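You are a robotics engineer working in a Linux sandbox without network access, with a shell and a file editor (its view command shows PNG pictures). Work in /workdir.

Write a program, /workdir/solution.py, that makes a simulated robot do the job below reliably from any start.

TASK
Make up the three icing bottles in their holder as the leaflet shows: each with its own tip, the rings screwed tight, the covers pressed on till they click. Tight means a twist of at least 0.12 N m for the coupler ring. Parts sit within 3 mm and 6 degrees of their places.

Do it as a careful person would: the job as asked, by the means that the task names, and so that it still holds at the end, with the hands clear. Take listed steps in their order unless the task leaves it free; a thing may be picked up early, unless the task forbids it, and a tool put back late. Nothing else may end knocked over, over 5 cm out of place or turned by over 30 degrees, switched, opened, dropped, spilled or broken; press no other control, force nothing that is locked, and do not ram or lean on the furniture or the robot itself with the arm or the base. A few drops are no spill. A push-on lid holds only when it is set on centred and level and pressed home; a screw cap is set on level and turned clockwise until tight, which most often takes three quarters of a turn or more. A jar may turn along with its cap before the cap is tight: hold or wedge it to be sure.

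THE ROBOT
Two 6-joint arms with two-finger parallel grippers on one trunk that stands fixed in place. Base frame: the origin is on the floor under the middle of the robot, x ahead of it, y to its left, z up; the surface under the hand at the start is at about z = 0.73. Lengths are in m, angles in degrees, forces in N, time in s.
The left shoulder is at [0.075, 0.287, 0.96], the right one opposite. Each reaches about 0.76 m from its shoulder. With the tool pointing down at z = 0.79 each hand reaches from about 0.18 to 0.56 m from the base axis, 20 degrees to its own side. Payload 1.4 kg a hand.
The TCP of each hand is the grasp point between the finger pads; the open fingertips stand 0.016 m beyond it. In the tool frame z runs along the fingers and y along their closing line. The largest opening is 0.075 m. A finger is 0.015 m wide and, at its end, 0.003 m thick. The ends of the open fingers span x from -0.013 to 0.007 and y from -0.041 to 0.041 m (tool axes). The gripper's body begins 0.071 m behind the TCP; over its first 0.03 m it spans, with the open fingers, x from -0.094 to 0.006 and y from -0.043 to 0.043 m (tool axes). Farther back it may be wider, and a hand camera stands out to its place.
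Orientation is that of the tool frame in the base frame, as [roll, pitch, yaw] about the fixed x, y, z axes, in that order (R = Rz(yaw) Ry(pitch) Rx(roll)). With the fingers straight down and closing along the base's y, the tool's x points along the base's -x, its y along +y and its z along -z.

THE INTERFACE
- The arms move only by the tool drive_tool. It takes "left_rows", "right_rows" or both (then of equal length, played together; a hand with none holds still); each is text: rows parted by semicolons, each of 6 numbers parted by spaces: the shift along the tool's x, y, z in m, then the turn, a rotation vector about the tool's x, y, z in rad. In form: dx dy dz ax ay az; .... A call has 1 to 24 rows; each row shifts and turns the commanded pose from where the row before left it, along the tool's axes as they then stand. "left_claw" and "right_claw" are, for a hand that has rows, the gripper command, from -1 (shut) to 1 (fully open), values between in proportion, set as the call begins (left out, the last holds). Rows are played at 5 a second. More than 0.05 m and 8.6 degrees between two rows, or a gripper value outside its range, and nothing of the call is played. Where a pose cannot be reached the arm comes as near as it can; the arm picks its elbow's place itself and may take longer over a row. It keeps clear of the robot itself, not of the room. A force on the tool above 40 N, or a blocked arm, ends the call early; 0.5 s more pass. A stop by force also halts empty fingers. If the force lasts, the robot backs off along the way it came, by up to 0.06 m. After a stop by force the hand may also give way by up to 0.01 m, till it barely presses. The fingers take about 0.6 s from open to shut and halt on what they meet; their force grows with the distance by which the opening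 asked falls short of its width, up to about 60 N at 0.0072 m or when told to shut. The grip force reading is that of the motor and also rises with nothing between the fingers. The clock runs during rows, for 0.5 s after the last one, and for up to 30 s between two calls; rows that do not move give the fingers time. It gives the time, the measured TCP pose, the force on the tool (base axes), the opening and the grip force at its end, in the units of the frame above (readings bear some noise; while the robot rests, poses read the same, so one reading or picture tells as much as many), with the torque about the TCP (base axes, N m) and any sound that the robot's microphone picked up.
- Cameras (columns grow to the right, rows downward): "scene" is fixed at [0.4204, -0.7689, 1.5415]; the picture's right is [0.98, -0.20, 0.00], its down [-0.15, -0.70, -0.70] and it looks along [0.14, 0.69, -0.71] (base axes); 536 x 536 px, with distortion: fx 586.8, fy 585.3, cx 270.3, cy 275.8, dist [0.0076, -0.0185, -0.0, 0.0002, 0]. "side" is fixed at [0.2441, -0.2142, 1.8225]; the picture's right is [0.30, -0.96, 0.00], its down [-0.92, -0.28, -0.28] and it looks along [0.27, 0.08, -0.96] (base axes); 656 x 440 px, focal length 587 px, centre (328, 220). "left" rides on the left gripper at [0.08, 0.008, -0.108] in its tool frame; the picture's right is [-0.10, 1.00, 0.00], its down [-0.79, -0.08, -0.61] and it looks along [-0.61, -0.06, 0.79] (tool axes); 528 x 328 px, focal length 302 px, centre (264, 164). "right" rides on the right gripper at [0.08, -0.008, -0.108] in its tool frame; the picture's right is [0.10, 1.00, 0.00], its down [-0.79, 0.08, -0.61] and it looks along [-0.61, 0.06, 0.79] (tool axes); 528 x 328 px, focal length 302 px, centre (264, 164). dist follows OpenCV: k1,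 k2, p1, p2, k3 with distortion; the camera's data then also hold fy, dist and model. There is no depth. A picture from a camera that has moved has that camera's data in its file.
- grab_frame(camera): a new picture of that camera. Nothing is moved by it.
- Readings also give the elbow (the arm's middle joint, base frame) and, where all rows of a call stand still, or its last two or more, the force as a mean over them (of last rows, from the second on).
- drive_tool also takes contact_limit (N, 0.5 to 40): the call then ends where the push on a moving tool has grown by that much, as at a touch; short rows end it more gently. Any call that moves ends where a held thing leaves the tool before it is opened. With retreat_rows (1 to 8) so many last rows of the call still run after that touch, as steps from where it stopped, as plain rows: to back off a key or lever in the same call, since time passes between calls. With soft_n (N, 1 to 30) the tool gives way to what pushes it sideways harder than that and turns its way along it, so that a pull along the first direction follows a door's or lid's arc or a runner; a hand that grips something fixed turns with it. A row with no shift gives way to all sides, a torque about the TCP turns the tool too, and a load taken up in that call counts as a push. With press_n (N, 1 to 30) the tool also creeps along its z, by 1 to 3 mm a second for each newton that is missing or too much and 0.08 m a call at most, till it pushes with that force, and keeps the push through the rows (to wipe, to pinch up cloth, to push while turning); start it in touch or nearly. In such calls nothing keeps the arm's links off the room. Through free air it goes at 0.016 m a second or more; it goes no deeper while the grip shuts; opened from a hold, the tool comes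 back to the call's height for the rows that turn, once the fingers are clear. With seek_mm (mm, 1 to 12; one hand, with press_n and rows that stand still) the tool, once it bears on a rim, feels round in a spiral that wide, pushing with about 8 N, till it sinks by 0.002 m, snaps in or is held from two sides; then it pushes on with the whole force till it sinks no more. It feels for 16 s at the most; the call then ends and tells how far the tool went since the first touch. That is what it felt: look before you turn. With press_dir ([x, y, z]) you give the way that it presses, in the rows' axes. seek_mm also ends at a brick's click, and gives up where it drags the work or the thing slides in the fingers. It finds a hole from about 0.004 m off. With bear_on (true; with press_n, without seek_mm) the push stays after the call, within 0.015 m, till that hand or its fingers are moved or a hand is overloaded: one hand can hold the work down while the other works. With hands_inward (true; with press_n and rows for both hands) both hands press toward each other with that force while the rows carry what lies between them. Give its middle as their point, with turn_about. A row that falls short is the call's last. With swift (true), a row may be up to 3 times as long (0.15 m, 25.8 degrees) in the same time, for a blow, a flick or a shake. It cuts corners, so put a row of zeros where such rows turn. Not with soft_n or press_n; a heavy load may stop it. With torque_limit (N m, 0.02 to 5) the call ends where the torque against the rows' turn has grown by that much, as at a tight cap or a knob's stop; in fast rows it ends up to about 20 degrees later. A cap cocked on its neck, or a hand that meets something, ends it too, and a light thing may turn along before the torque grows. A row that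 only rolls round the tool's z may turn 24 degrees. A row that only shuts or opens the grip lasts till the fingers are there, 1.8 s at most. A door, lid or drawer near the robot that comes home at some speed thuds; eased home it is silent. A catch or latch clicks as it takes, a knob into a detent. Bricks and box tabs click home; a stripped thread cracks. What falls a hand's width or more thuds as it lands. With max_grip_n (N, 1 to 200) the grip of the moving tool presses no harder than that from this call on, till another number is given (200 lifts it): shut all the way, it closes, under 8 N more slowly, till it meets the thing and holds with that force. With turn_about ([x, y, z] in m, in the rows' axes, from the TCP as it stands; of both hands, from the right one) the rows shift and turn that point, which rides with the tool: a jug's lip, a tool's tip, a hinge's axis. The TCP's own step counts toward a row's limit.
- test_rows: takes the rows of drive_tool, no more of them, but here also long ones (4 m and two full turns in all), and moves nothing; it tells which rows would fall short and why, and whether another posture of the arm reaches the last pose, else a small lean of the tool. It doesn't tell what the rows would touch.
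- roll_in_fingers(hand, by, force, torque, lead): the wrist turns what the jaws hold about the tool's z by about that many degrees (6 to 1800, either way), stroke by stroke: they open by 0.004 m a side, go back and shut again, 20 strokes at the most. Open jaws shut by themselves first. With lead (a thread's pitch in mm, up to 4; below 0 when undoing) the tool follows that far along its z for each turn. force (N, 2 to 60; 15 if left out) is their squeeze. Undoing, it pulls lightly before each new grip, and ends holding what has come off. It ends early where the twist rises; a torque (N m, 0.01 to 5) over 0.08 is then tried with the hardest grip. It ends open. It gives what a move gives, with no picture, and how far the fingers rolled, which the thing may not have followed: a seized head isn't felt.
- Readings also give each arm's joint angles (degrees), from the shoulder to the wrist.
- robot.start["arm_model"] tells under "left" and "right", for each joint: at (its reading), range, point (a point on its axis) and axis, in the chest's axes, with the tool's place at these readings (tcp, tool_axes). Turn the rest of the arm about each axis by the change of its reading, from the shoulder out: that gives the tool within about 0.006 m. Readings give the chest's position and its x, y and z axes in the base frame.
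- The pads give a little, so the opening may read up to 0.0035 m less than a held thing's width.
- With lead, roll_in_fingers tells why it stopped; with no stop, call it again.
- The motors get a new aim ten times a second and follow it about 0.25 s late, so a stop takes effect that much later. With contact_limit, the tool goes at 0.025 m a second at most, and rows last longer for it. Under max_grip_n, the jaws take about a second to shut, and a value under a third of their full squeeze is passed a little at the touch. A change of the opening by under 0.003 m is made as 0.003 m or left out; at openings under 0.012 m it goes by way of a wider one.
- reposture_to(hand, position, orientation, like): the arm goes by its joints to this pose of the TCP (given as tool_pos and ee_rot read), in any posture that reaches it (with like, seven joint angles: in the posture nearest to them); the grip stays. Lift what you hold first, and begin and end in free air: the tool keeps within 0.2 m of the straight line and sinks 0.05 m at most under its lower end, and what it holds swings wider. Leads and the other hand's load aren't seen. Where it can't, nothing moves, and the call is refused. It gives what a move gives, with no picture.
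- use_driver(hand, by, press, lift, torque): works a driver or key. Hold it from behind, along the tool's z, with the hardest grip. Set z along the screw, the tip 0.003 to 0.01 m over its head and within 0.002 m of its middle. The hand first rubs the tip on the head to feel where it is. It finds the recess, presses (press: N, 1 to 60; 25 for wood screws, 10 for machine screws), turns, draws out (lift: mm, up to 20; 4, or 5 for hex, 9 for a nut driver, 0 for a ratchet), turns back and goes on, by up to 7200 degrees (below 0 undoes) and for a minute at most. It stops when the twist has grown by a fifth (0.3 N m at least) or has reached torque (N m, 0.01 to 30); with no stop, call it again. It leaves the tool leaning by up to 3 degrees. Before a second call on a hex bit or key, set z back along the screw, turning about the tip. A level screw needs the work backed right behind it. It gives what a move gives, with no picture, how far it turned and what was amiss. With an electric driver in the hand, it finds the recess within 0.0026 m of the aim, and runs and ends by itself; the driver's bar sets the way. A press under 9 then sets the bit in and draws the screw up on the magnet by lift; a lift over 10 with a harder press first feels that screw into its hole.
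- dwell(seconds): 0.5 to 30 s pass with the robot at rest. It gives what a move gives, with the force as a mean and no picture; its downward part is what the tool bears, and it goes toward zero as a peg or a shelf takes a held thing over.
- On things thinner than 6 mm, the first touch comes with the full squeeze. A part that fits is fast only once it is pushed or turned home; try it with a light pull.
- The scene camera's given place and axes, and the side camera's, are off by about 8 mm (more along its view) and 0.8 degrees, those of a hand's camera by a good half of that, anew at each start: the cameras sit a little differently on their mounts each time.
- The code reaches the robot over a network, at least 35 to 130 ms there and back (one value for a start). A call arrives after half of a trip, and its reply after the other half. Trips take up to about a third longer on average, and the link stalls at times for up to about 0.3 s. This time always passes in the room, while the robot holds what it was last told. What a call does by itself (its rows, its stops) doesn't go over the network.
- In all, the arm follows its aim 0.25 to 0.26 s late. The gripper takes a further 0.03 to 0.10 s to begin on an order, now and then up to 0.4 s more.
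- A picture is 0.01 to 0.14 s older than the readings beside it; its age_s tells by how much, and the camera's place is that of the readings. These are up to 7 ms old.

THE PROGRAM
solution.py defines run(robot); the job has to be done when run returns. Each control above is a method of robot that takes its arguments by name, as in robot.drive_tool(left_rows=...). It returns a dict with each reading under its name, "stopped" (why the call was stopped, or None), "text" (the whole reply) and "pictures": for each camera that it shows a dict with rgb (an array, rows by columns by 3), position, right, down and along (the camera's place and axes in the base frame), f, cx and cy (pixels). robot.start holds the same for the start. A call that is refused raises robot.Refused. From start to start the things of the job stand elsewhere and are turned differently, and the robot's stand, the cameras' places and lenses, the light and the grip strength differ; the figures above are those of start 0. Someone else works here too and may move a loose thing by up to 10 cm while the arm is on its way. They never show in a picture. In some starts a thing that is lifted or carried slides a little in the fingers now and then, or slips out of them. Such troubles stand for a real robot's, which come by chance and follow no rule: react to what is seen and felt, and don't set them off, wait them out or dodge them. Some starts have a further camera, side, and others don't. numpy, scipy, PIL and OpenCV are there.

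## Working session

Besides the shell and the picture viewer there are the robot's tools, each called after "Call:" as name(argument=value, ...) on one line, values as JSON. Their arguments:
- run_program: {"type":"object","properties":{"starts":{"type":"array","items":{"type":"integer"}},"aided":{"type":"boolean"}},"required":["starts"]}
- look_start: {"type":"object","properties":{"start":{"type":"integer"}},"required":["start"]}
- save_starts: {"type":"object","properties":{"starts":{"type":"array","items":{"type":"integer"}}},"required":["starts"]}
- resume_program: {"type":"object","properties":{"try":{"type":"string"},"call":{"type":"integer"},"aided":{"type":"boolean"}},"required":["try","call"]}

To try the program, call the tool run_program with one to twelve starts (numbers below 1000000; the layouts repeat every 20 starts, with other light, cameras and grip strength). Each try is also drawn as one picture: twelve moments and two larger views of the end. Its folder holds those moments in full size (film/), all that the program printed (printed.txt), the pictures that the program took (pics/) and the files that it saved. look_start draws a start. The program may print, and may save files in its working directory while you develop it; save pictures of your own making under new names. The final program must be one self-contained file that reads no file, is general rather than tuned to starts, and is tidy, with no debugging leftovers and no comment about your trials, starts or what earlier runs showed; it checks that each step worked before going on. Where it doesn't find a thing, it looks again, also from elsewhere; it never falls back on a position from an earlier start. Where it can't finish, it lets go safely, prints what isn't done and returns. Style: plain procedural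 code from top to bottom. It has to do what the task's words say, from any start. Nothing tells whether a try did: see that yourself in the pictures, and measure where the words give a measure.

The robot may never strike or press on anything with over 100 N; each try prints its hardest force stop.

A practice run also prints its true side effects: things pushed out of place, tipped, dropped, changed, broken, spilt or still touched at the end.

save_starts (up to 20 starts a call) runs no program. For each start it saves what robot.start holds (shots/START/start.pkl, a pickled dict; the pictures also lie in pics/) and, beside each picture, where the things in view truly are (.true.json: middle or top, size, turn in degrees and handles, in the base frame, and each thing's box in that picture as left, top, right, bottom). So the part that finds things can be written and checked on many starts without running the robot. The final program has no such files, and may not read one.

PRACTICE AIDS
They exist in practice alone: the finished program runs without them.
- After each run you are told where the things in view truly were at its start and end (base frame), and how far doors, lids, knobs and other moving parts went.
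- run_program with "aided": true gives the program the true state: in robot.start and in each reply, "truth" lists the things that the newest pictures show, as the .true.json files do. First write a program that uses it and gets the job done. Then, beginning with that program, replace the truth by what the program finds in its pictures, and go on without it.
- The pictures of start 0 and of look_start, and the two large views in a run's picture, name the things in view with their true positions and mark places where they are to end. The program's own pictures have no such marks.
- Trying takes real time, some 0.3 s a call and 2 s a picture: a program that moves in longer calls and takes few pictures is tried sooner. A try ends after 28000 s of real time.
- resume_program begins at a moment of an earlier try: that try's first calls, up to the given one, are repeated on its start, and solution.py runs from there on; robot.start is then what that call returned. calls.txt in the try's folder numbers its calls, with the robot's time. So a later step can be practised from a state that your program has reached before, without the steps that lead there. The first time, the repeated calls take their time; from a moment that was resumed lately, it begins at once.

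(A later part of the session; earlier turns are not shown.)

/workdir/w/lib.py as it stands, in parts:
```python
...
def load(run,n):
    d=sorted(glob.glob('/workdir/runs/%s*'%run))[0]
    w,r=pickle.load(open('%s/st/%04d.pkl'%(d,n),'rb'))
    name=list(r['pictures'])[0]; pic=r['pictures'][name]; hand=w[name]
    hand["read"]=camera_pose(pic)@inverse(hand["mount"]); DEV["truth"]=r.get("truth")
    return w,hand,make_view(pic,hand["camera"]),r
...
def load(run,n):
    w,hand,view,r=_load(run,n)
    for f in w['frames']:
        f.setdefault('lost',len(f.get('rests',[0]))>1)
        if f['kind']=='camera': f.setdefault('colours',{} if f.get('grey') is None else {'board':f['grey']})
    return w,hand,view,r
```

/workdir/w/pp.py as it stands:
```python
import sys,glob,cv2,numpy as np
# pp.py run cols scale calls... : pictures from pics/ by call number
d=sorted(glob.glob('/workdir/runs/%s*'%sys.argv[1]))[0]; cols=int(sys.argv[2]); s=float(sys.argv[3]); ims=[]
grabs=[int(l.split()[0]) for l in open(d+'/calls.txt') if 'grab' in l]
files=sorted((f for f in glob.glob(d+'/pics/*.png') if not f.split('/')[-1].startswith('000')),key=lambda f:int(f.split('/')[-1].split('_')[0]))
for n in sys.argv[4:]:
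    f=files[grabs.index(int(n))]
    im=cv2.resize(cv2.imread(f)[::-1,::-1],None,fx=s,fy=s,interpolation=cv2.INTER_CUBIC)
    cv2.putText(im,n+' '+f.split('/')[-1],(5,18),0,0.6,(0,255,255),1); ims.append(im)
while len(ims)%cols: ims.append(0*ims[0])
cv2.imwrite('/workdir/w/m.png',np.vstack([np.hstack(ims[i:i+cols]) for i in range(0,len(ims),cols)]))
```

View /workdir/w/m.png

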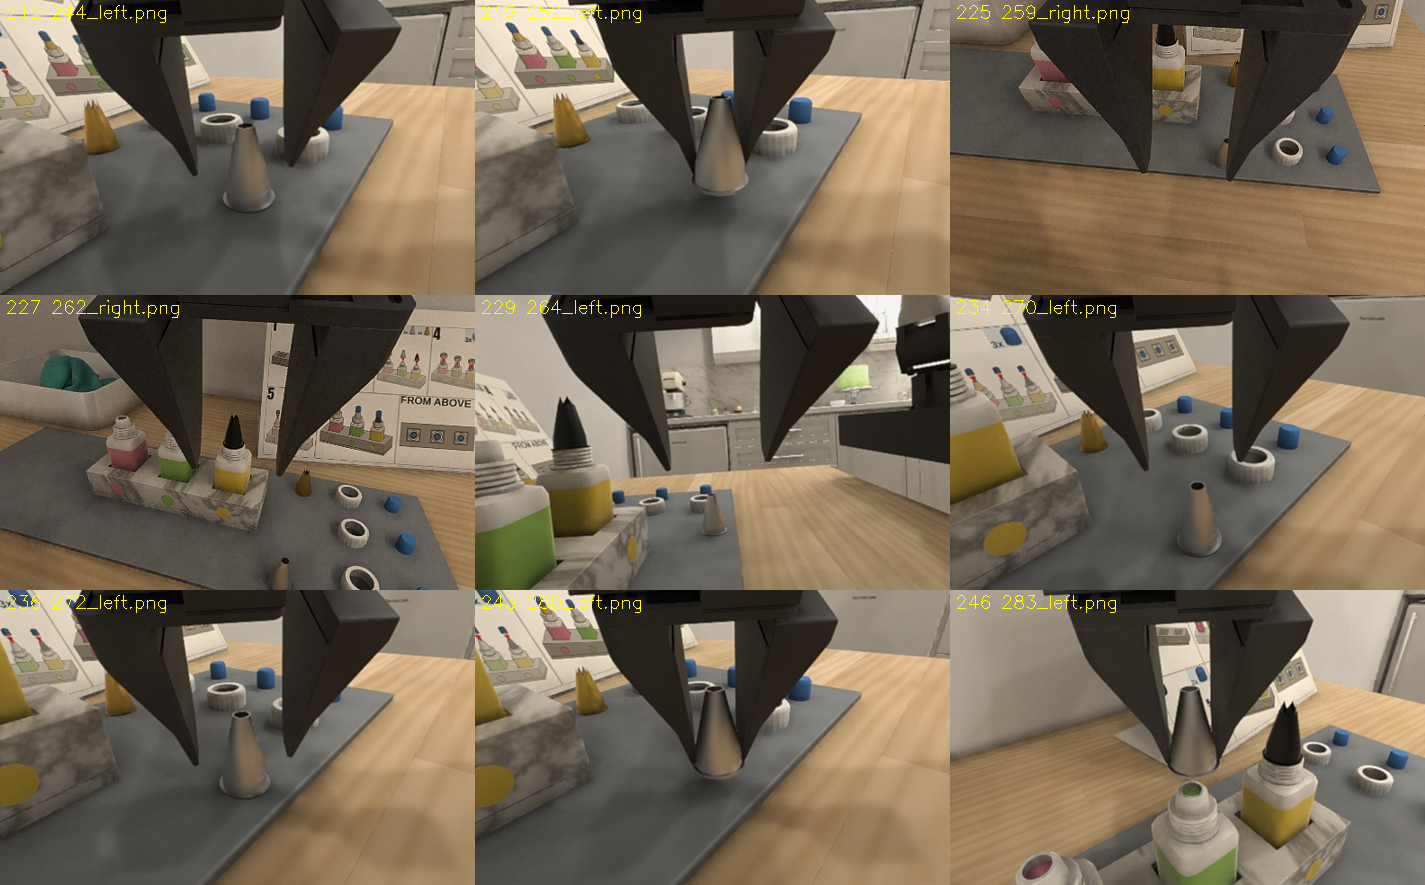

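```bash
cd /workdir; cat > w/seq.py <<'EOF'
import glob,json,sys
def seq(d):
    L=[l.split() for l in open(d+'/calls.txt')]
    grabs=[(int(l[0]),float(l[1])) for l in L if l[3]=='grab_frame']
    files=sorted((f for f in glob.glob(d+'/pics/*.json') if not f.split('/')[-1].startswith('000')),key=lambda f:int(f.split('/')[-1].split('_')[0]))
    return [(n,t,f.split('_')[-1][0],json.load(open(f))) for (n,t),f in zip(grabs,files)]
# groups of pictures taken close together by the same camera pair: ':' single camera, '=' a pair of both cameras
for d in sorted(glob.glob('/workdir/runs/%s_*'%sys.argv[1])):
    s=[x for x in seq(d)]; out=''; i=0
    while i<len(s):
        if i+1<len(s) and s[i+1][0]==s[i][0]+1 and s[i+1][2]!=s[i][2]: out+='='; i+=2
        else: out+=s[i][2]; i+=1
    print(d[-3:],out)
EOF
python3 w/seq.py 057
```

```text
512 llrrlllrrrllll===llll===llll===rrrr===llll===rrrr===rrrr====rrrrrrrrrrrrrrrrrrr====llllllllllllllllllll====llllllllllllllrrrr===rrrrrr===llrrrr===ll
513 llrrlllrrrllll===llll===llll===rrrr===lrlllll===rrrr===rrrr====rrrrrrrrrrrrrrrrrr====lllllllllllllllll====llllllllllllllrrrr===rrrrrr===llrrrr===ll
514 llrrlllrrrllll===llll===llll===rrrr===llll===rrrr===rrrr====rrrrrrrrrrrrrrrrrrrr====lllllllllllllllllrrrr====lllllllllllllrrrr===rrrrrr===llrrrr===ll
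515 llrrlllrrrllll===llll===llll===rrrr===llll===rrrr===rrrr====rrrrrrrrrrrrrrrrrrr====lllllllllllllllllll====lllllllllllllrrrr===rrrrrr===llrrrr===ll
516 llrrlllrrrllll===llll===llll===rrrr===llll===rrrr===rrrr====rrrrrrrrrrrrrrrrr====llllllllllllllllll====lllllllllllllrrrr===rrrrrr===llrrrr===ll
517 llrrlllrrrllll===llll===llll===rrrr===llll===rrrr===rrrr====rrrrrrrrrrrrrrrrrr====llllllllllllllllllll====lllllllllllllrrrr===rrrrrr===llrrrr===ll
518 llrrlllrrrllll===llll===llll===rrrr===llll===rrrr===rrrr====rrrrrrrrrrrrrrrrr=rrrr======llllllllllllllllrrrr====lllllllllllllrrrr===rrrrrr===llrrrr===ll
519 llrrlllrrrllll===llll===llll===rrrr===llll===rrrr===rrrr====rrrrrrrrrrrrrrrrr========llllllllllllllllll====lllllllllllllrrrr===rrrrrr===llrrrr===ll
600 llrrlllrrrllll===llll===llll===rrrr===llll===rrrr===rrrr====rrrrrrrrrrrrrrrrrrr====llllllllllllllllll====llllllllllllllrrrr===rrrrrr===llrrrr===ll
601 llrrlllrrrllll===llll===llll===rrrr===lllrrlllll===rrrr===rrrr====rrrrrrrrrrrrrrrrrr====llllllllllllllllllll====lllllllllllllrrrr===rrrrrr===llrrrr===ll
602 llrrlllrrrllll===llll===llll===rrrr===llll===rrrr===rrrr====rrrrrrrrrrrrrrrrrr====llllllllllllllllllll====lllllllllllllrrrr===rrrrrr===llrrrr===ll
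603 llrrlllrrrllll===llll===llll===rrrr===llll===rrrr===rrrr====rrrrrrrrrrrrrrrrr====llllllllllllllllll====lllllllllllllrrrr===rrrrrr===llrrrr===ll
```

```bash
cd /workdir; python3 - <<'EOF'
import sys; sys.argv=['x','none']
exec(open('/workdir/w/seq.py').read())
for r,a,b in (('513',195,235),('518',430,540),('519',430,560)):
    print(r,'; '.join('%d/%ds%s(%.2f %.2f %.2f)'%(n,t,c,*p['position']) for n,t,c,p in seq('/workdir/runs/057_start'+r) if a<n<b))
EOF
```

```text
513 196/317sr(0.42 -0.10 0.93); 197/318sl(0.45 0.21 0.96); 201/323sr(0.40 -0.10 0.97); 202/323sl(0.45 0.20 0.96); 207/342sl(0.35 -0.07 0.87); 212/356sr(0.21 -0.11 1.04); 214/378sl(0.36 0.19 0.84); 219/396sl(0.32 -0.08 0.88); 221/398sl(0.32 -0.08 0.84); 227/407sl(0.32 -0.08 0.84); 229/413sl(0.43 0.10 0.96); 232/420sl(0.43 0.10 0.96); 233/421sr(0.42 -0.21 0.95)
518 432/740sr(0.51 -0.17 0.92); 460/785sr(0.39 -0.25 0.85); 462/787sr(0.39 -0.25 0.81); 468/795sr(0.39 -0.25 0.81); 471/803sr(0.29 -0.17 1.01); 472/814sl(0.21 0.38 1.02); 476/827sr(0.40 -0.26 0.85); 478/829sr(0.40 -0.26 0.81); 484/837sr(0.40 -0.26 0.82); 487/847sr(0.41 -0.02 0.96); 489/852sr(0.41 -0.02 0.96); 490/853sl(0.44 0.29 0.98); 492/855sr(0.41 -0.02 0.96); 493/856sl(0.44 0.29 0.98); 524/884sr(0.41 -0.02 0.91); 525/885sl(0.44 0.29 0.98); 527/888sr(0.41 -0.02 0.91); 528/888sl(0.44 0.29 0.98)
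519 434/755sr(0.51 -0.17 0.92); 453/789sr(0.39 -0.25 0.85); 455/791sr(0.39 -0.25 0.81); 461/799sr(0.39 -0.25 0.81); 464/809sr(0.40 -0.02 0.96); 466/815sr(0.40 -0.02 0.96); 467/815sl(0.45 0.29 0.98); 469/818sr(0.40 -0.02 0.96); 470/819sl(0.45 0.29 0.98); 498/846sr(0.40 -0.01 0.91); 499/847sl(0.45 0.29 0.98); 501/851sr(0.40 -0.01 0.91); 502/853sl(0.45 0.29 0.98); 524/871sr(0.40 -0.01 0.90); 525/872sl(0.45 0.29 0.98); 527/877sr(0.40 -0.02 0.90); 528/877sl(0.45 0.29 0.98); 545/893sr(0.40 -0.01 0.90); 546/894sl(0.45 0.29 0.98); 550/900sr(0.38 -0.02 0.93); 551/901sl(0.45 0.29 0.98); 556/919sl(0.40 -0.01 0.97); 558/921sl(0.42 0.00 0.93)
```

```bash
cd /workdir; python3 w/pp.py 057_start513 3 0.85 207 212 219; cp w/m.png w/a.png; python3 w/pp.py 057_start518 3 0.85 468 471 476; cp w/m.png w/b.png; python3 w/pp.py 057_start519 3 0.85 498 524 545; python3 -c "
import cv2,numpy as np
cv2.imwrite('w/m.png',np.vstack([cv2.imread('w/%s.png'%x) for x in 'abm']))"; sed -n 466,472p runs/057_start518/calls.txt | tr '\n' ';'; python3 - <<'EOF'
import cv2,glob,numpy as np
ims=[]
for d in sorted(glob.glob('/workdir/runs/057_*')):
    im=cv2.imread(sorted(glob.glob(d+'/film/*.png'))[-1]); 
    im=cv2.resize(im,(536,536)) if im.shape[0]!=536 else im
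    im=cv2.resize(im[130:430,90:390],(400,400),interpolation=cv2.INTER_CUBIC); cv2.putText(im,d[-3:],(5,20),0,0.7,(0,255,255),2); ims.append(im)
cv2.imwrite('/workdir/w/ends.png',np.vstack([np.hstack(ims[i:i+4]) for i in range(0,12,4)]))
EOF
```

```text
466 793.4 s drive_tool;467 795.3 s drive_tool;468 795.4 s grab_frame;469 800.6 s drive_tool;470 803.7 s drive_tool;471 803.8 s grab_frame;472 814.5 s grab_frame;
```

View /workdir/w/m.png

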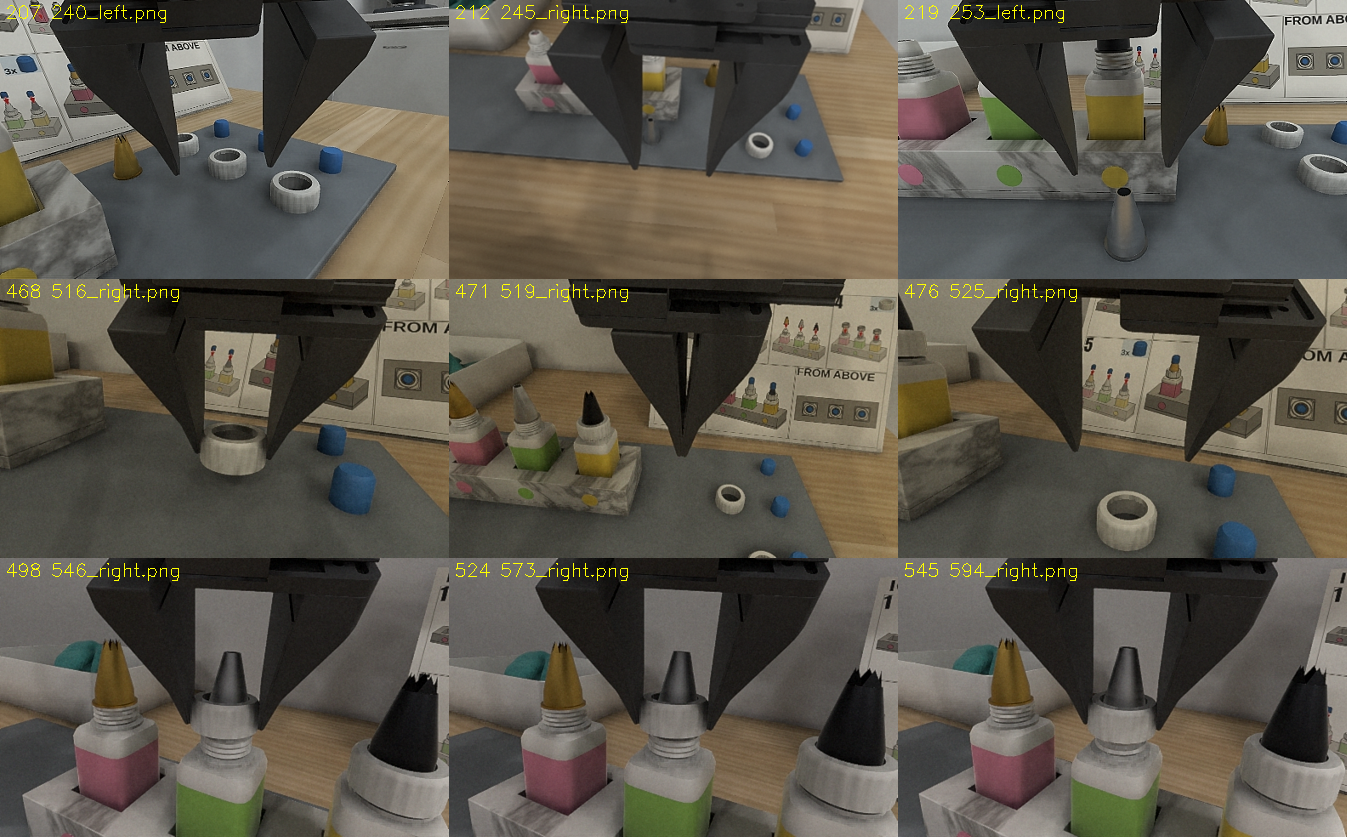

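View /workdir/w/ends.png

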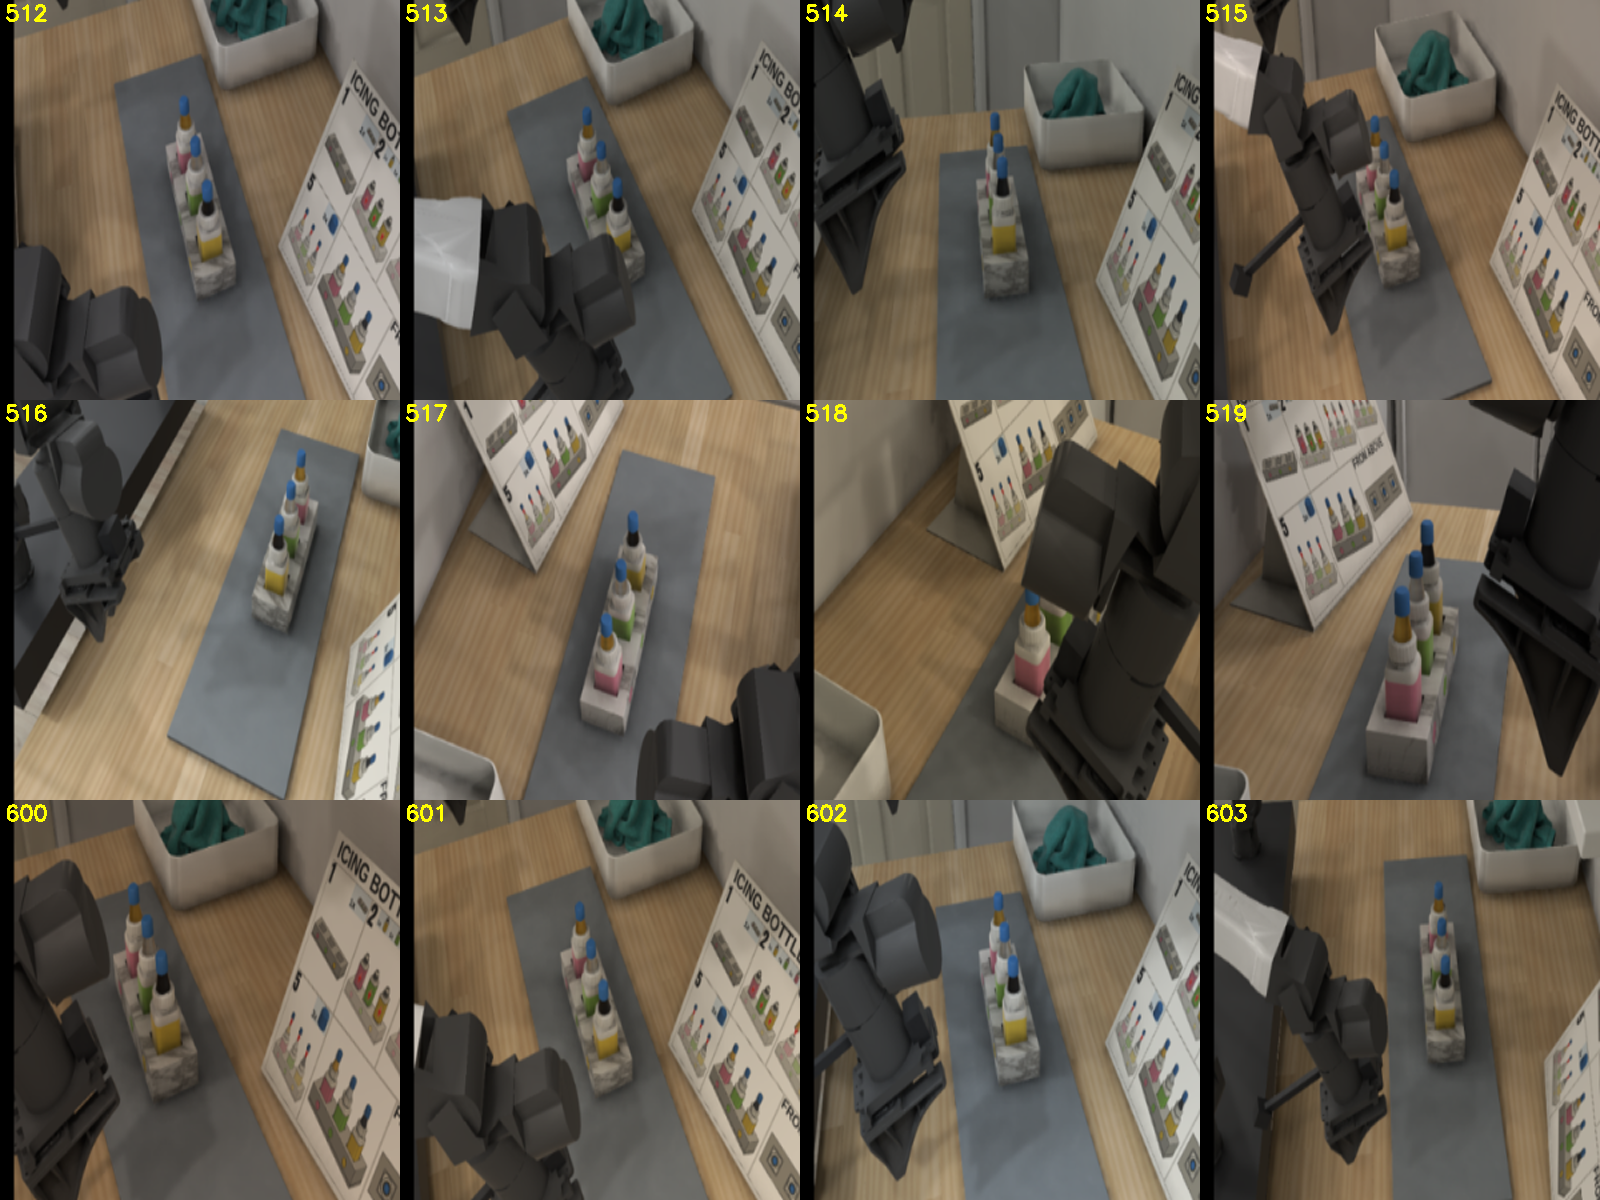

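Call:
run_program(starts=[604,605,606,607,608,609,610,611,7013,20458,333301,871246], aided=false)

```text
start 604: the program ran to its end; ended at 1810 s after 993 calls; force stops 0; side effects: none; picture: runs/058_start604/film.png
truly, at the start (base frame, m): marble bottle holder middle [0.532, 0.035, 0.761], turned -90.0 degrees; pink icing bottle middle [0.582, 0.335, 0.793], turned -84.0 degrees; gold piping tip middle [0.597, -0.15, 0.759], turned -90.0 degrees; green icing bottle middle [0.542, 0.235, 0.793], turned -99.0 degrees; silver piping tip middle [0.447, -0.15, 0.759], turned -90.0 degrees; yellow icing bottle middle [0.472, 0.335, 0.793], turned -76.0 degrees; black piping tip middle [0.522, -0.15, 0.759], turned -90.0 degrees; coupler ring middle [0.447, -0.22, 0.746], turned 180.0 degrees; tip cover middle [0.447, -0.285, 0.748], turned 180.0 degrees; coupler ring middle [0.522, -0.22, 0.746], turned 180.0 degrees; tip cover middle [0.522, -0.285, 0.748], turned 180.0 degrees; coupler ring middle [0.597, -0.22, 0.746], turned 180.0 degrees; tip cover middle [0.597, -0.285, 0.748], turned 180.0 degrees; bottle board middle [0.522, 0.035, 0.734], turned -90.0 degrees
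truly, at the end (base frame, m): marble bottle holder middle [0.532, 0.034, 0.761], turned -90.0 degrees; pink icing bottle middle [0.532, 0.117, 0.802], turned -90.0 degrees; gold piping tip middle [0.531, 0.117, 0.868], turned -80.0 degrees; green icing bottle middle [0.531, 0.035, 0.802], turned -90.0 degrees; silver piping tip middle [0.531, 0.035, 0.868], turned -81.0 degrees; yellow icing bottle middle [0.533, -0.047, 0.802], turned -91.0 degrees; black piping tip middle [0.534, -0.047, 0.868], turned -79.0 degrees; coupler ring middle [0.532, 0.117, 0.844], turned -154.0 degrees; tip cover middle [0.531, 0.117, 0.885], turned -147.0 degrees; coupler ring middle [0.531, 0.035, 0.844], turned -170.0 degrees; tip cover middle [0.531, 0.035, 0.885], turned -149.0 degrees; coupler ring middle [0.533, -0.047, 0.844], turned -170.0 degrees; tip cover middle [0.534, -0.047, 0.885], turned -166.0 degrees

start 605: the program ran to its end; ended at 1731 s after 992 calls; force stops 0; side effects: none; picture: runs/058_start605/film.png
truly, at the start (base frame, m): marble bottle holder middle [0.532, 0.035, 0.761], turned -90.0 degrees; pink icing bottle middle [0.582, 0.335, 0.793], turned -84.0 degrees; gold piping tip middle [0.597, -0.15, 0.759], turned -90.0 degrees; green icing bottle middle [0.542, 0.235, 0.793], turned -99.0 degrees; silver piping tip middle [0.447, -0.15, 0.759], turned -90.0 degrees; yellow icing bottle middle [0.472, 0.335, 0.793], turned -76.0 degrees; black piping tip middle [0.522, -0.15, 0.759], turned -90.0 degrees; coupler ring middle [0.447, -0.22, 0.746], turned 180.0 degrees; tip cover middle [0.447, -0.285, 0.748], turned 180.0 degrees; coupler ring middle [0.522, -0.22, 0.746], turned 180.0 degrees; tip cover middle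 [0.522, -0.285, 0.748], turned 180.0 degrees; coupler ring middle [0.597, -0.22, 0.746], turned 180.0 degrees; tip cover middle [0.597, -0.285, 0.748], turned 180.0 degrees; bottle board middle [0.522, 0.035, 0.734], turned -90.0 degrees
truly, at the end (base frame, m): marble bottle holder middle [0.532, 0.035, 0.761], turned -90.0 degrees; pink icing bottle middle [0.531, 0.117, 0.802], turned -90.0 degrees; gold piping tip middle [0.531, 0.117, 0.868], turned -60.0 degrees; green icing bottle middle [0.532, 0.035, 0.802], turned -90.0 degrees; silver piping tip middle [0.532, 0.035, 0.868], turned -79.0 degrees; yellow icing bottle middle [0.532, -0.048, 0.802], turned -92.0 degrees; black piping tip middle [0.532, -0.048, 0.868], turned -87.0 degrees; coupler ring middle [0.531, 0.117, 0.844], turned -157.0 degrees; tip cover middle [0.531, 0.117, 0.885], turned -134.0 degrees; coupler ring middle [0.532, 0.035, 0.844], turned -170.0 degrees; tip cover middle [0.532, 0.035, 0.885], turned -148.0 degrees; coupler ring middle [0.532, -0.048, 0.844], turned -171.0 degrees; tip cover middle [0.532, -0.048, 0.885], turned -153.0 degrees; bottle board middle [0.522, 0.035, 0.734], turned -90.0 degrees

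start 606: the program ran to its end; ended at 1721 s after 925 calls; force stops 0; side effects: none; picture: runs/058_start606/film.png
truly, at the start (base frame, m): marble bottle holder middle [0.532, 0.035, 0.761], turned -90.0 degrees; pink icing bottle middle [0.582, 0.335, 0.793], turned -84.0 degrees; gold piping tip middle [0.597, -0.15, 0.759], turned -90.0 degrees; green icing bottle middle [0.542, 0.235, 0.793], turned -99.0 degrees; silver piping tip middle [0.447, -0.15, 0.759], turned -90.0 degrees; yellow icing bottle middle [0.472, 0.335, 0.793], turned -76.0 degrees; black piping tip middle [0.522, -0.15, 0.759], turned -90.0 degrees; coupler ring middle [0.447, -0.22, 0.746], turned 180.0 degrees; tip cover middle [0.447, -0.285, 0.748], turned 180.0 degrees; coupler ring middle [0.522, -0.22, 0.746], turned 180.0 degrees; tip cover middle [0.522, -0.285, 0.748], turned 180.0 degrees; coupler ring middle [0.597, -0.22, 0.746], turned 180.0 degrees; tip cover middle [0.597, -0.285, 0.748], turned 180.0 degrees; bottle board middle [0.522, 0.035, 0.734], turned -90.0 degrees
truly, at the end (base frame, m): marble bottle holder middle [0.532, 0.035, 0.761], turned -90.0 degrees; pink icing bottle middle [0.531, 0.117, 0.802], turned -90.0 degrees; gold piping tip middle [0.531, 0.117, 0.868], turned -61.0 degrees; green icing bottle middle [0.532, 0.033, 0.802], turned -90.0 degrees; silver piping tip middle [0.532, 0.033, 0.868], turned -69.0 degrees; yellow icing bottle middle [0.532, -0.047, 0.802], turned -91.0 degrees; black piping tip middle [0.532, -0.047, 0.868], turned -89.0 degrees; coupler ring middle [0.531, 0.117, 0.844], turned -151.0 degrees; tip cover middle [0.531, 0.117, 0.885], turned -147.0 degrees; coupler ring middle [0.532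, 0.033, 0.844], turned -170.0 degrees; tip cover middle [0.532, 0.033, 0.885], turned -148.0 degrees; coupler ring middle [0.532, -0.047, 0.844], turned -169.0 degrees; tip cover middle [0.532, -0.047, 0.885], turned -159.0 degrees; bottle board middle [0.522, 0.035, 0.734], turned -90.0 degrees

start 607: the program ran to its end; ended at 1828 s after 940 calls; force stops 0; side effects: none; picture: runs/058_start607/film.png
truly, at the start (base frame, m): marble bottle holder middle [0.532, 0.035, 0.761], turned -90.0 degrees; pink icing bottle middle [0.582, 0.335, 0.793], turned -84.0 degrees; gold piping tip middle [0.597, -0.15, 0.759], turned -90.0 degrees; green icing bottle middle [0.542, 0.235, 0.793], turned -99.0 degrees; silver piping tip middle [0.447, -0.15, 0.759], turned -90.0 degrees; yellow icing bottle middle [0.472, 0.335, 0.793], turned -76.0 degrees; black piping tip middle [0.522, -0.15, 0.759], turned -90.0 degrees; coupler ring middle [0.447, -0.22, 0.746], turned 180.0 degrees; tip cover middle [0.447, -0.285, 0.748], turned 180.0 degrees; coupler ring middle [0.522, -0.22, 0.746], turned 180.0 degrees; tip cover middle [0.522, -0.285, 0.748], turned 180.0 degrees; coupler ring middle [0.597, -0.22, 0.746], turned 180.0 degrees; tip cover middle [0.597, -0.285, 0.748], turned 180.0 degrees; bottle board middle [0.522, 0.035, 0.734], turned -90.0 degrees
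truly, at the end (base frame, m): marble bottle holder middle [0.532, 0.035, 0.761], turned -90.0 degrees; pink icing bottle middle [0.533, 0.116, 0.802], turned -91.0 degrees; gold piping tip middle [0.533, 0.116, 0.868], turned -104.0 degrees; green icing bottle middle [0.533, 0.035, 0.802], turned -91.0 degrees; silver piping tip middle [0.532, 0.035, 0.868], turned -71.0 degrees; yellow icing bottle middle [0.533, -0.048, 0.802], turned -91.0 degrees; black piping tip middle [0.532, -0.048, 0.868], turned -88.0 degrees; coupler ring middle [0.533, 0.116, 0.844], turned -160.0 degrees; tip cover middle [0.533, 0.116, 0.885], turned -140.0 degrees; coupler ring middle [0.533, 0.035, 0.844], turned -161.0 degrees; tip cover middle [0.532, 0.035, 0.885], turned -147.0 degrees; coupler ring middle [0.533, -0.048, 0.844], turned -171.0 degrees; tip cover middle [0.532, -0.048, 0.885], turned -157.0 degrees; bottle board middle [0.522, 0.035, 0.734], turned -90.0 degrees

start 608: the program ran to its end; ended at 1873 s after 1015 calls; force stops 0; side effects: none; picture: runs/058_start608/film.png
truly, at the start (base frame, m): marble bottle holder middle [0.532, 0.035, 0.761], turned -90.0 degrees; pink icing bottle middle [0.582, 0.335, 0.793], turned -84.0 degrees; gold piping tip middle [0.597, -0.15, 0.759], turned -90.0 degrees; green icing bottle middle [0.542, 0.235, 0.793], turned -99.0 degrees; silver piping tip middle [0.447, -0.15, 0.759], turned -90.0 degrees; yellow icing bottle middle [0.472, 0.335, 0.793], turned -76.0 degrees; black piping tip middle [0.522, -0.15, 0.759], turned -90.0 degrees; coupler ring middle [0.447, -0.22, 0.746], turned 180.0 degrees; tip cover middle [0.447, -0.285, 0.748], turned 180.0 degrees; coupler ring middle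 [0.522, -0.22, 0.746], turned 180.0 degrees; tip cover middle [0.522, -0.285, 0.748], turned 180.0 degrees; coupler ring middle [0.597, -0.22, 0.746], turned 180.0 degrees; tip cover middle [0.597, -0.285, 0.748], turned 180.0 degrees; bottle board middle [0.522, 0.035, 0.734], turned -90.0 degrees
truly, at the end (base frame, m): marble bottle holder middle [0.532, 0.034, 0.761], turned -90.0 degrees; pink icing bottle middle [0.532, 0.117, 0.802], turned -91.0 degrees; gold piping tip middle [0.531, 0.117, 0.868], turned -101.0 degrees; green icing bottle middle [0.533, 0.034, 0.802], turned -91.0 degrees; silver piping tip middle [0.534, 0.034, 0.868], turned -80.0 degrees; yellow icing bottle middle [0.531, -0.049, 0.802], turned -90.0 degrees; black piping tip middle [0.53, -0.049, 0.868], turned -77.0 degrees; coupler ring middle [0.532, 0.117, 0.844], turned -151.0 degrees; tip cover middle [0.531, 0.117, 0.885], turned -149.0 degrees; coupler ring middle [0.533, 0.034, 0.844], turned -168.0 degrees; tip cover middle [0.534, 0.034, 0.885], turned -162.0 degrees; coupler ring middle [0.531, -0.049, 0.844], turned -158.0 degrees; tip cover middle [0.53, -0.049, 0.885], turned -169.0 degrees

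start 609: the program ran to its end; ended at 1765 s after 977 calls; force stops 0; side effects: none; picture: runs/058_start609/film.png
truly, at the start (base frame, m): marble bottle holder middle [0.532, 0.035, 0.761], turned -90.0 degrees; pink icing bottle middle [0.582, 0.335, 0.793], turned -84.0 degrees; gold piping tip middle [0.597, -0.15, 0.759], turned -90.0 degrees; green icing bottle middle [0.542, 0.235, 0.793], turned -99.0 degrees; silver piping tip middle [0.447, -0.15, 0.759], turned -90.0 degrees; yellow icing bottle middle [0.472, 0.335, 0.793], turned -76.0 degrees; black piping tip middle [0.522, -0.15, 0.759], turned -90.0 degrees; coupler ring middle [0.447, -0.22, 0.746], turned 180.0 degrees; tip cover middle [0.447, -0.285, 0.748], turned 180.0 degrees; coupler ring middle [0.522, -0.22, 0.746], turned 180.0 degrees; tip cover middle [0.522, -0.285, 0.748], turned 180.0 degrees; coupler ring middle [0.597, -0.22, 0.746], turned 180.0 degrees; tip cover middle [0.597, -0.285, 0.748], turned 180.0 degrees; bottle board middle [0.522, 0.035, 0.734], turned -90.0 degrees
truly, at the end (base frame, m): marble bottle holder middle [0.532, 0.035, 0.761], turned -90.0 degrees; pink icing bottle middle [0.531, 0.117, 0.802], turned -90.0 degrees; gold piping tip middle [0.531, 0.117, 0.868], turned -71.0 degrees; green icing bottle middle [0.531, 0.036, 0.802], turned -90.0 degrees; silver piping tip middle [0.531, 0.036, 0.868], turned -100.0 degrees; yellow icing bottle middle [0.532, -0.047, 0.802], turned -91.0 degrees; black piping tip middle [0.531, -0.047, 0.868], turned -81.0 degrees; coupler ring middle [0.531, 0.117, 0.844], turned -144.0 degrees; tip cover middle [0.531, 0.117, 0.885], turned -140.0 degrees; coupler ring middle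 [0.531, 0.036, 0.844], turned -171.0 degrees; tip cover middle [0.531, 0.036, 0.885], turned -148.0 degrees; coupler ring middle [0.532, -0.047, 0.844], turned -169.0 degrees; tip cover middle [0.531, -0.047, 0.885], turned -166.0 degrees; bottle board middle [0.522, 0.035, 0.734], turned -90.0 degrees

start 610: the program ran to its end; ended at 1790 s after 966 calls; force stops 0; side effects: none; picture: runs/058_start610/film.png
truly, at the start (base frame, m): marble bottle holder middle [0.532, 0.035, 0.761], turned -90.0 degrees; pink icing bottle middle [0.582, 0.335, 0.793], turned -84.0 degrees; gold piping tip middle [0.597, -0.15, 0.759], turned -90.0 degrees; green icing bottle middle [0.542, 0.235, 0.793], turned -99.0 degrees; silver piping tip middle [0.447, -0.15, 0.759], turned -90.0 degrees; yellow icing bottle middle [0.472, 0.335, 0.793], turned -76.0 degrees; black piping tip middle [0.522, -0.15, 0.759], turned -90.0 degrees; coupler ring middle [0.447, -0.22, 0.746], turned 180.0 degrees; tip cover middle [0.447, -0.285, 0.748], turned 180.0 degrees; coupler ring middle [0.522, -0.22, 0.746], turned 180.0 degrees; tip cover middle [0.522, -0.285, 0.748], turned 180.0 degrees; coupler ring middle [0.597, -0.22, 0.746], turned 180.0 degrees; tip cover middle [0.597, -0.285, 0.748], turned 180.0 degrees; bottle board middle [0.522, 0.035, 0.734], turned -90.0 degrees
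truly, at the end (base frame, m): marble bottle holder middle [0.532, 0.034, 0.761], turned -90.0 degrees; pink icing bottle middle [0.532, 0.116, 0.802], turned -92.0 degrees; gold piping tip middle [0.531, 0.116, 0.868], turned -102.0 degrees; green icing bottle middle [0.532, 0.035, 0.802], turned -91.0 degrees; silver piping tip middle [0.532, 0.035, 0.868], turned -67.0 degrees; yellow icing bottle middle [0.531, -0.048, 0.802], turned -90.0 degrees; black piping tip middle [0.53, -0.048, 0.868], turned -79.0 degrees; coupler ring middle [0.532, 0.116, 0.844], turned -152.0 degrees; tip cover middle [0.531, 0.116, 0.885], turned -140.0 degrees; coupler ring middle [0.532, 0.035, 0.844], turned -158.0 degrees; tip cover middle [0.532, 0.035, 0.885], turned -152.0 degrees; coupler ring middle [0.531, -0.048, 0.844], turned -169.0 degrees; tip cover middle [0.53, -0.048, 0.885], turned -161.0 degrees; bottle board middle [0.522, 0.035, 0.734], turned -90.0 degrees

start 611: the program ran to its end; ended at 1812 s after 1010 calls; force stops 0; side effects: none; picture: runs/058_start611/film.png
truly, at the start (base frame, m): marble bottle holder middle [0.532, 0.035, 0.761], turned -90.0 degrees; pink icing bottle middle [0.582, 0.335, 0.793], turned -84.0 degrees; gold piping tip middle [0.597, -0.15, 0.759], turned -90.0 degrees; green icing bottle middle [0.542, 0.235, 0.793], turned -99.0 degrees; silver piping tip middle [0.447, -0.15, 0.759], turned -90.0 degrees; yellow icing bottle middle [0.472, 0.335, 0.793], turned -76.0 degrees; black piping tip middle [0.522, -0.15, 0.759], turned -90.0 degrees; coupler ring middle [0.447, -0.22, 0.746], turned 180.0 degrees; tip cover middle [0.447, -0.285, 0.748], turned 180.0 degrees; coupler ring middle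 [0.522, -0.22, 0.746], turned 180.0 degrees; tip cover middle [0.522, -0.285, 0.748], turned 180.0 degrees; coupler ring middle [0.597, -0.22, 0.746], turned 180.0 degrees; tip cover middle [0.597, -0.285, 0.748], turned 180.0 degrees; bottle board middle [0.522, 0.035, 0.734], turned -90.0 degrees
truly, at the end (base frame, m): marble bottle holder middle [0.533, 0.035, 0.761], turned -90.0 degrees; pink icing bottle middle [0.534, 0.116, 0.802], turned -91.0 degrees; gold piping tip middle [0.534, 0.116, 0.868], turned -103.0 degrees; green icing bottle middle [0.534, 0.033, 0.802], turned -91.0 degrees; silver piping tip middle [0.534, 0.033, 0.868], turned -76.0 degrees; yellow icing bottle middle [0.533, -0.048, 0.802], turned -91.0 degrees; black piping tip middle [0.533, -0.048, 0.868], turned -92.0 degrees; coupler ring middle [0.534, 0.116, 0.844], turned -144.0 degrees; tip cover middle [0.534, 0.116, 0.885], turned -155.0 degrees; coupler ring middle [0.534, 0.033, 0.844], turned -172.0 degrees; tip cover middle [0.534, 0.033, 0.885], turned -151.0 degrees; coupler ring middle [0.533, -0.048, 0.844], turned -167.0 degrees; tip cover middle [0.533, -0.048, 0.885], turned -169.0 degrees; bottle board middle [0.522, 0.035, 0.734], turned -90.0 degrees

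start 7013: the program ran to its end; ended at 1769 s after 951 calls; force stops 0; side effects: none; picture: runs/058_start7013/film.png
truly, at the start (base frame, m): marble bottle holder middle [0.532, 0.035, 0.761], turned -90.0 degrees; pink icing bottle middle [0.582, 0.335, 0.793], turned -84.0 degrees; gold piping tip middle [0.597, -0.15, 0.759], turned -90.0 degrees; green icing bottle middle [0.542, 0.235, 0.793], turned -99.0 degrees; silver piping tip middle [0.447, -0.15, 0.759], turned -90.0 degrees; yellow icing bottle middle [0.472, 0.335, 0.793], turned -76.0 degrees; black piping tip middle [0.522, -0.15, 0.759], turned -90.0 degrees; coupler ring middle [0.447, -0.22, 0.746], turned 180.0 degrees; tip cover middle [0.447, -0.285, 0.748], turned 180.0 degrees; coupler ring middle [0.522, -0.22, 0.746], turned 180.0 degrees; tip cover middle [0.522, -0.285, 0.748], turned 180.0 degrees; coupler ring middle [0.597, -0.22, 0.746], turned 180.0 degrees; tip cover middle [0.597, -0.285, 0.748], turned 180.0 degrees
truly, at the end (base frame, m): marble bottle holder middle [0.532, 0.035, 0.761], turned -90.0 degrees; pink icing bottle middle [0.532, 0.117, 0.802], turned -89.0 degrees; gold piping tip middle [0.532, 0.117, 0.868], turned -70.0 degrees; green icing bottle middle [0.533, 0.035, 0.802], turned -91.0 degrees; silver piping tip middle [0.532, 0.035, 0.868], turned -85.0 degrees; yellow icing bottle middle [0.533, -0.046, 0.802], turned -90.0 degrees; black piping tip middle [0.533, -0.046, 0.868], turned -91.0 degrees; coupler ring middle [0.532, 0.117, 0.844], turned -149.0 degrees; tip cover middle [0.532, 0.117, 0.885], turned -138.0 degrees; coupler ring middle [0.533, 0.035, 0.844], turned -169.0 degrees; tip cover middle [0.532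, 0.035, 0.885], turned -148.0 degrees; coupler ring middle [0.533, -0.046, 0.844], turned -170.0 degrees; tip cover middle [0.533, -0.046, 0.885], turned -161.0 degrees; bottle board middle [0.522, 0.035, 0.734], turned -90.0 degrees

start 20458: the program ran to its end; ended at 1782 s after 967 calls; force stops 0; side effects: none; picture: runs/058_start20458/film.png
truly, at the start (base frame, m): marble bottle holder middle [0.532, 0.035, 0.761], turned -90.0 degrees; pink icing bottle middle [0.582, 0.335, 0.793], turned -84.0 degrees; gold piping tip middle [0.597, -0.15, 0.759], turned -90.0 degrees; green icing bottle middle [0.542, 0.235, 0.793], turned -99.0 degrees; silver piping tip middle [0.447, -0.15, 0.759], turned -90.0 degrees; yellow icing bottle middle [0.472, 0.335, 0.793], turned -76.0 degrees; black piping tip middle [0.522, -0.15, 0.759], turned -90.0 degrees; coupler ring middle [0.447, -0.22, 0.746], turned 180.0 degrees; tip cover middle [0.447, -0.285, 0.748], turned 180.0 degrees; coupler ring middle [0.522, -0.22, 0.746], turned 180.0 degrees; tip cover middle [0.522, -0.285, 0.748], turned 180.0 degrees; coupler ring middle [0.597, -0.22, 0.746], turned 180.0 degrees; tip cover middle [0.597, -0.285, 0.748], turned 180.0 degrees
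truly, at the end (base frame, m): marble bottle holder middle [0.532, 0.035, 0.761], turned -90.0 degrees; pink icing bottle middle [0.533, 0.117, 0.802], turned -90.0 degrees; gold piping tip middle [0.533, 0.117, 0.868], turned -78.0 degrees; green icing bottle middle [0.533, 0.034, 0.802], turned -90.0 degrees; silver piping tip middle [0.533, 0.034, 0.868], turned -72.0 degrees; yellow icing bottle middle [0.533, -0.047, 0.802], turned -91.0 degrees; black piping tip middle [0.534, -0.047, 0.868], turned -82.0 degrees; coupler ring middle [0.533, 0.117, 0.844], turned -151.0 degrees; tip cover middle [0.533, 0.117, 0.885], turned -139.0 degrees; coupler ring middle [0.533, 0.034, 0.844], turned -170.0 degrees; tip cover middle [0.533, 0.034, 0.885], turned -158.0 degrees; coupler ring middle [0.533, -0.047, 0.844], turned -170.0 degrees; tip cover middle [0.534, -0.047, 0.885], turned -150.0 degrees; bottle board middle [0.522, 0.035, 0.734], turned -90.0 degrees

start 333301: the program ran to its end; ended at 1865 s after 1035 calls; force stops 0; side effects: none; picture: runs/058_start333301/film.png
truly, at the start (base frame, m): marble bottle holder middle [0.532, 0.035, 0.761], turned -90.0 degrees; pink icing bottle middle [0.582, 0.335, 0.793], turned -84.0 degrees; gold piping tip middle [0.597, -0.15, 0.759], turned -90.0 degrees; green icing bottle middle [0.542, 0.235, 0.793], turned -99.0 degrees; silver piping tip middle [0.447, -0.15, 0.759], turned -90.0 degrees; yellow icing bottle middle [0.472, 0.335, 0.793], turned -76.0 degrees; black piping tip middle [0.522, -0.15, 0.759], turned -90.0 degrees; coupler ring middle [0.447, -0.22, 0.746], turned 180.0 degrees; tip cover middle [0.447, -0.285, 0.748], turned 180.0 degrees; coupler ring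 middle [0.522, -0.22, 0.746], turned 180.0 degrees; tip cover middle [0.522, -0.285, 0.748], turned 180.0 degrees; coupler ring middle [0.597, -0.22, 0.746], turned 180.0 degrees; tip cover middle [0.597, -0.285, 0.748], turned 180.0 degrees; bottle board middle [0.522, 0.035, 0.734], turned -90.0 degrees
truly, at the end (base frame, m): marble bottle holder middle [0.533, 0.034, 0.761], turned -90.0 degrees; pink icing bottle middle [0.532, 0.116, 0.802], turned -90.0 degrees; gold piping tip middle [0.532, 0.116, 0.868], turned -91.0 degrees; green icing bottle middle [0.533, 0.034, 0.802], turned -92.0 degrees; silver piping tip middle [0.533, 0.034, 0.868], turned -72.0 degrees; yellow icing bottle middle [0.532, -0.048, 0.802], turned -91.0 degrees; black piping tip middle [0.532, -0.049, 0.868], turned -81.0 degrees; coupler ring middle [0.532, 0.116, 0.844], turned -150.0 degrees; tip cover middle [0.532, 0.116, 0.885], turned -140.0 degrees; coupler ring middle [0.533, 0.034, 0.844], turned -164.0 degrees; tip cover middle [0.533, 0.034, 0.885], turned -162.0 degrees; coupler ring middle [0.532, -0.048, 0.844], turned -171.0 degrees; tip cover middle [0.532, -0.049, 0.885], turned -161.0 degrees; bottle board middle [0.522, 0.035, 0.734], turned -90.0 degrees

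start 871246: the program ran to its end; ended at 1812 s after 1031 calls; force stops 0; side effects: none; picture: runs/058_start871246/film.png
truly, at the start (base frame, m): marble bottle holder middle [0.532, 0.035, 0.761], turned -90.0 degrees; pink icing bottle middle [0.582, 0.335, 0.793], turned -84.0 degrees; gold piping tip middle [0.597, -0.15, 0.759], turned -90.0 degrees; green icing bottle middle [0.542, 0.235, 0.793], turned -99.0 degrees; silver piping tip middle [0.447, -0.15, 0.759], turned -90.0 degrees; yellow icing bottle middle [0.472, 0.335, 0.793], turned -76.0 degrees; black piping tip middle [0.522, -0.15, 0.759], turned -90.0 degrees; coupler ring middle [0.447, -0.22, 0.746], turned 180.0 degrees; tip cover middle [0.447, -0.285, 0.748], turned 180.0 degrees; coupler ring middle [0.522, -0.22, 0.746], turned 180.0 degrees; tip cover middle [0.522, -0.285, 0.748], turned 180.0 degrees; coupler ring middle [0.597, -0.22, 0.746], turned 180.0 degrees; tip cover middle [0.597, -0.285, 0.748], turned 180.0 degrees; bottle board middle [0.522, 0.035, 0.734], turned -90.0 degrees
truly, at the end (base frame, m): marble bottle holder middle [0.532, 0.035, 0.761], turned -90.0 degrees; pink icing bottle middle [0.532, 0.116, 0.802], turned -91.0 degrees; gold piping tip middle [0.531, 0.117, 0.868], turned -80.0 degrees; green icing bottle middle [0.532, 0.034, 0.802], turned -91.0 degrees; silver piping tip middle [0.532, 0.034, 0.868], turned -68.0 degrees; yellow icing bottle middle [0.531, -0.047, 0.802], turned -91.0 degrees; black piping tip middle [0.531, -0.047, 0.868], turned -3.0 degrees; coupler ring middle [0.532, 0.116, 0.844], turned -160.0 degrees; tip cover middle [0.531, 0.117, 0.885], turned -140.0 degrees; coupler ring middle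 [0.532, 0.034, 0.844], turned -171.0 degrees; tip cover middle [0.532, 0.034, 0.885], turned -148.0 degrees; coupler ring middle [0.531, -0.047, 0.844], turned -168.0 degrees; tip cover middle [0.531, -0.047, 0.885], turned -168.0 degrees; bottle board middle [0.522, 0.035, 0.734], turned -90.0 degrees
```

```bash
cd /workdir; md5sum solution.py runs/058_start604/solution.py runs/057_start512/solution.py; cat runs/058_*/printed.txt | wc -c; python3 w/seq.py 058; python3 - <<'EOF'
import cv2,glob,numpy as np
ims=[]
for d in sorted(glob.glob('/workdir/runs/058_*')):
    im=cv2.imread(sorted(glob.glob(d+'/film/*.png'))[-1]); im=cv2.resize(im,(536,536))
    im=cv2.resize(im[100:460,80:440],(400,400),interpolation=cv2.INTER_CUBIC); cv2.putText(im,d.split('start')[1],(5,20),0,0.7,(0,255,255),2); ims.append(im)
cv2.imwrite('/workdir/w/ends.png',np.vstack([np.hstack(ims[i:i+4]) for i in range(0,12,4)]))
EOF
```

```text
456097cb51daeeebd8ff88a6465ec364  solution.py
456097cb51daeeebd8ff88a6465ec364  runs/058_start604/solution.py
456097cb51daeeebd8ff88a6465ec364  runs/057_start512/solution.py
0
458 llrrlllrrrllll===llll===llll===rrrr===llll===rrrr===rrrr====rrrrrrrrrrrrrrrrrrr====llllllllllllllllllll====lllllllllllllrrrr===rrrrlrrrr===llrrrr===ll
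301 llrrlllrrrllllrllll===llll===llll===rrrr===llll===rrrr===rrrr====rrrrrrrrrrrrrrrrrr====llllllllllllllllllll====lllllllllllllrrrr===rrrrrr===llrrrr===ll
604 llrrlllrrrllll===llll===llll===rrrr===llll===rrrr===rrrr====rrrrrrrrrrrrrrrrrrr====lllllllllllllllllll==========lllllllllllllrrrr===rrrrrr===llrrrr===ll
605 llrrlllrrrllll===llll===llll===rrrr===llll===rrrr===rrrr====rrrrrrrrrrrrrrrrr====llllllllllllllllll========lllllllllllllrrrr===rrrrrr===llrrrr===ll
606 llrrlllrrrllll===llll===llll===rrrr===llll===rrrr===rrrr====rrrrrrrrrrrrrrrrr====lllllllllllllllllll====lllllllllllllrrrr===rrrrrr===llrrrr===ll
607 llrrlllrrrllll===llll===llll===rrrr===llll===rrrr===rrrr====rrrrrrrrrrrrrrrrrr====lllllllllllllllllrrrr====lllllllllllllrrrr===rrrrrr===llrrrr===ll
608 llrrlllrrrllll===llll===llll===rrrr===rrrr===rrrr===rrrrlrrrr====rrrrrrrrrrrrrrrrr====llllllllllllllllllll====lllllllllllllrrrr===rrrrrr===llrrrr===ll
609 llrrlllrrrllll===llll===llll===rrrr===llll===rrrr===rrrr====rrrrrrrrrrrrrrrrrr======llllllllllllllllllll====lllllllllllllrrrr===rrrrrr===llrrrr===ll
610 llrrlllrrrllllrllll===llll===llll===rrrr===llll===rrrr===rrrr====rrrrrrrrrrrrrrrrrr====llllllllllllllllllll======lllllllllllllrrrr===rrrrrr===llrrrr===ll
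611 llrrlllrrrllllrllll===llll===llll===rrrr===llll===rrrr===rrrr====rrrrrrrrrrrrrrrrr====llllllllllllllllllll====lllllllllllllrrrr===rrrrrr===llrrrr===ll
013 llrrlllrrrllll===llll===llll===rrrr===llll===rrrr===rrrr====rrrrrrrrrrrrrrrrrrr====lllllllllllllllll====lllllllllllllrrrr===rrrrrr===llrrrr===ll
246 llrrlllrrrllll===lll=llll===llll===rrrrr===llll===rrrr===rrrr====rrrrrrrrrrrrrrrrr====llllllllllllllllll====lllllllllllllrrrr===rrrrrr===llrrrr===ll
```

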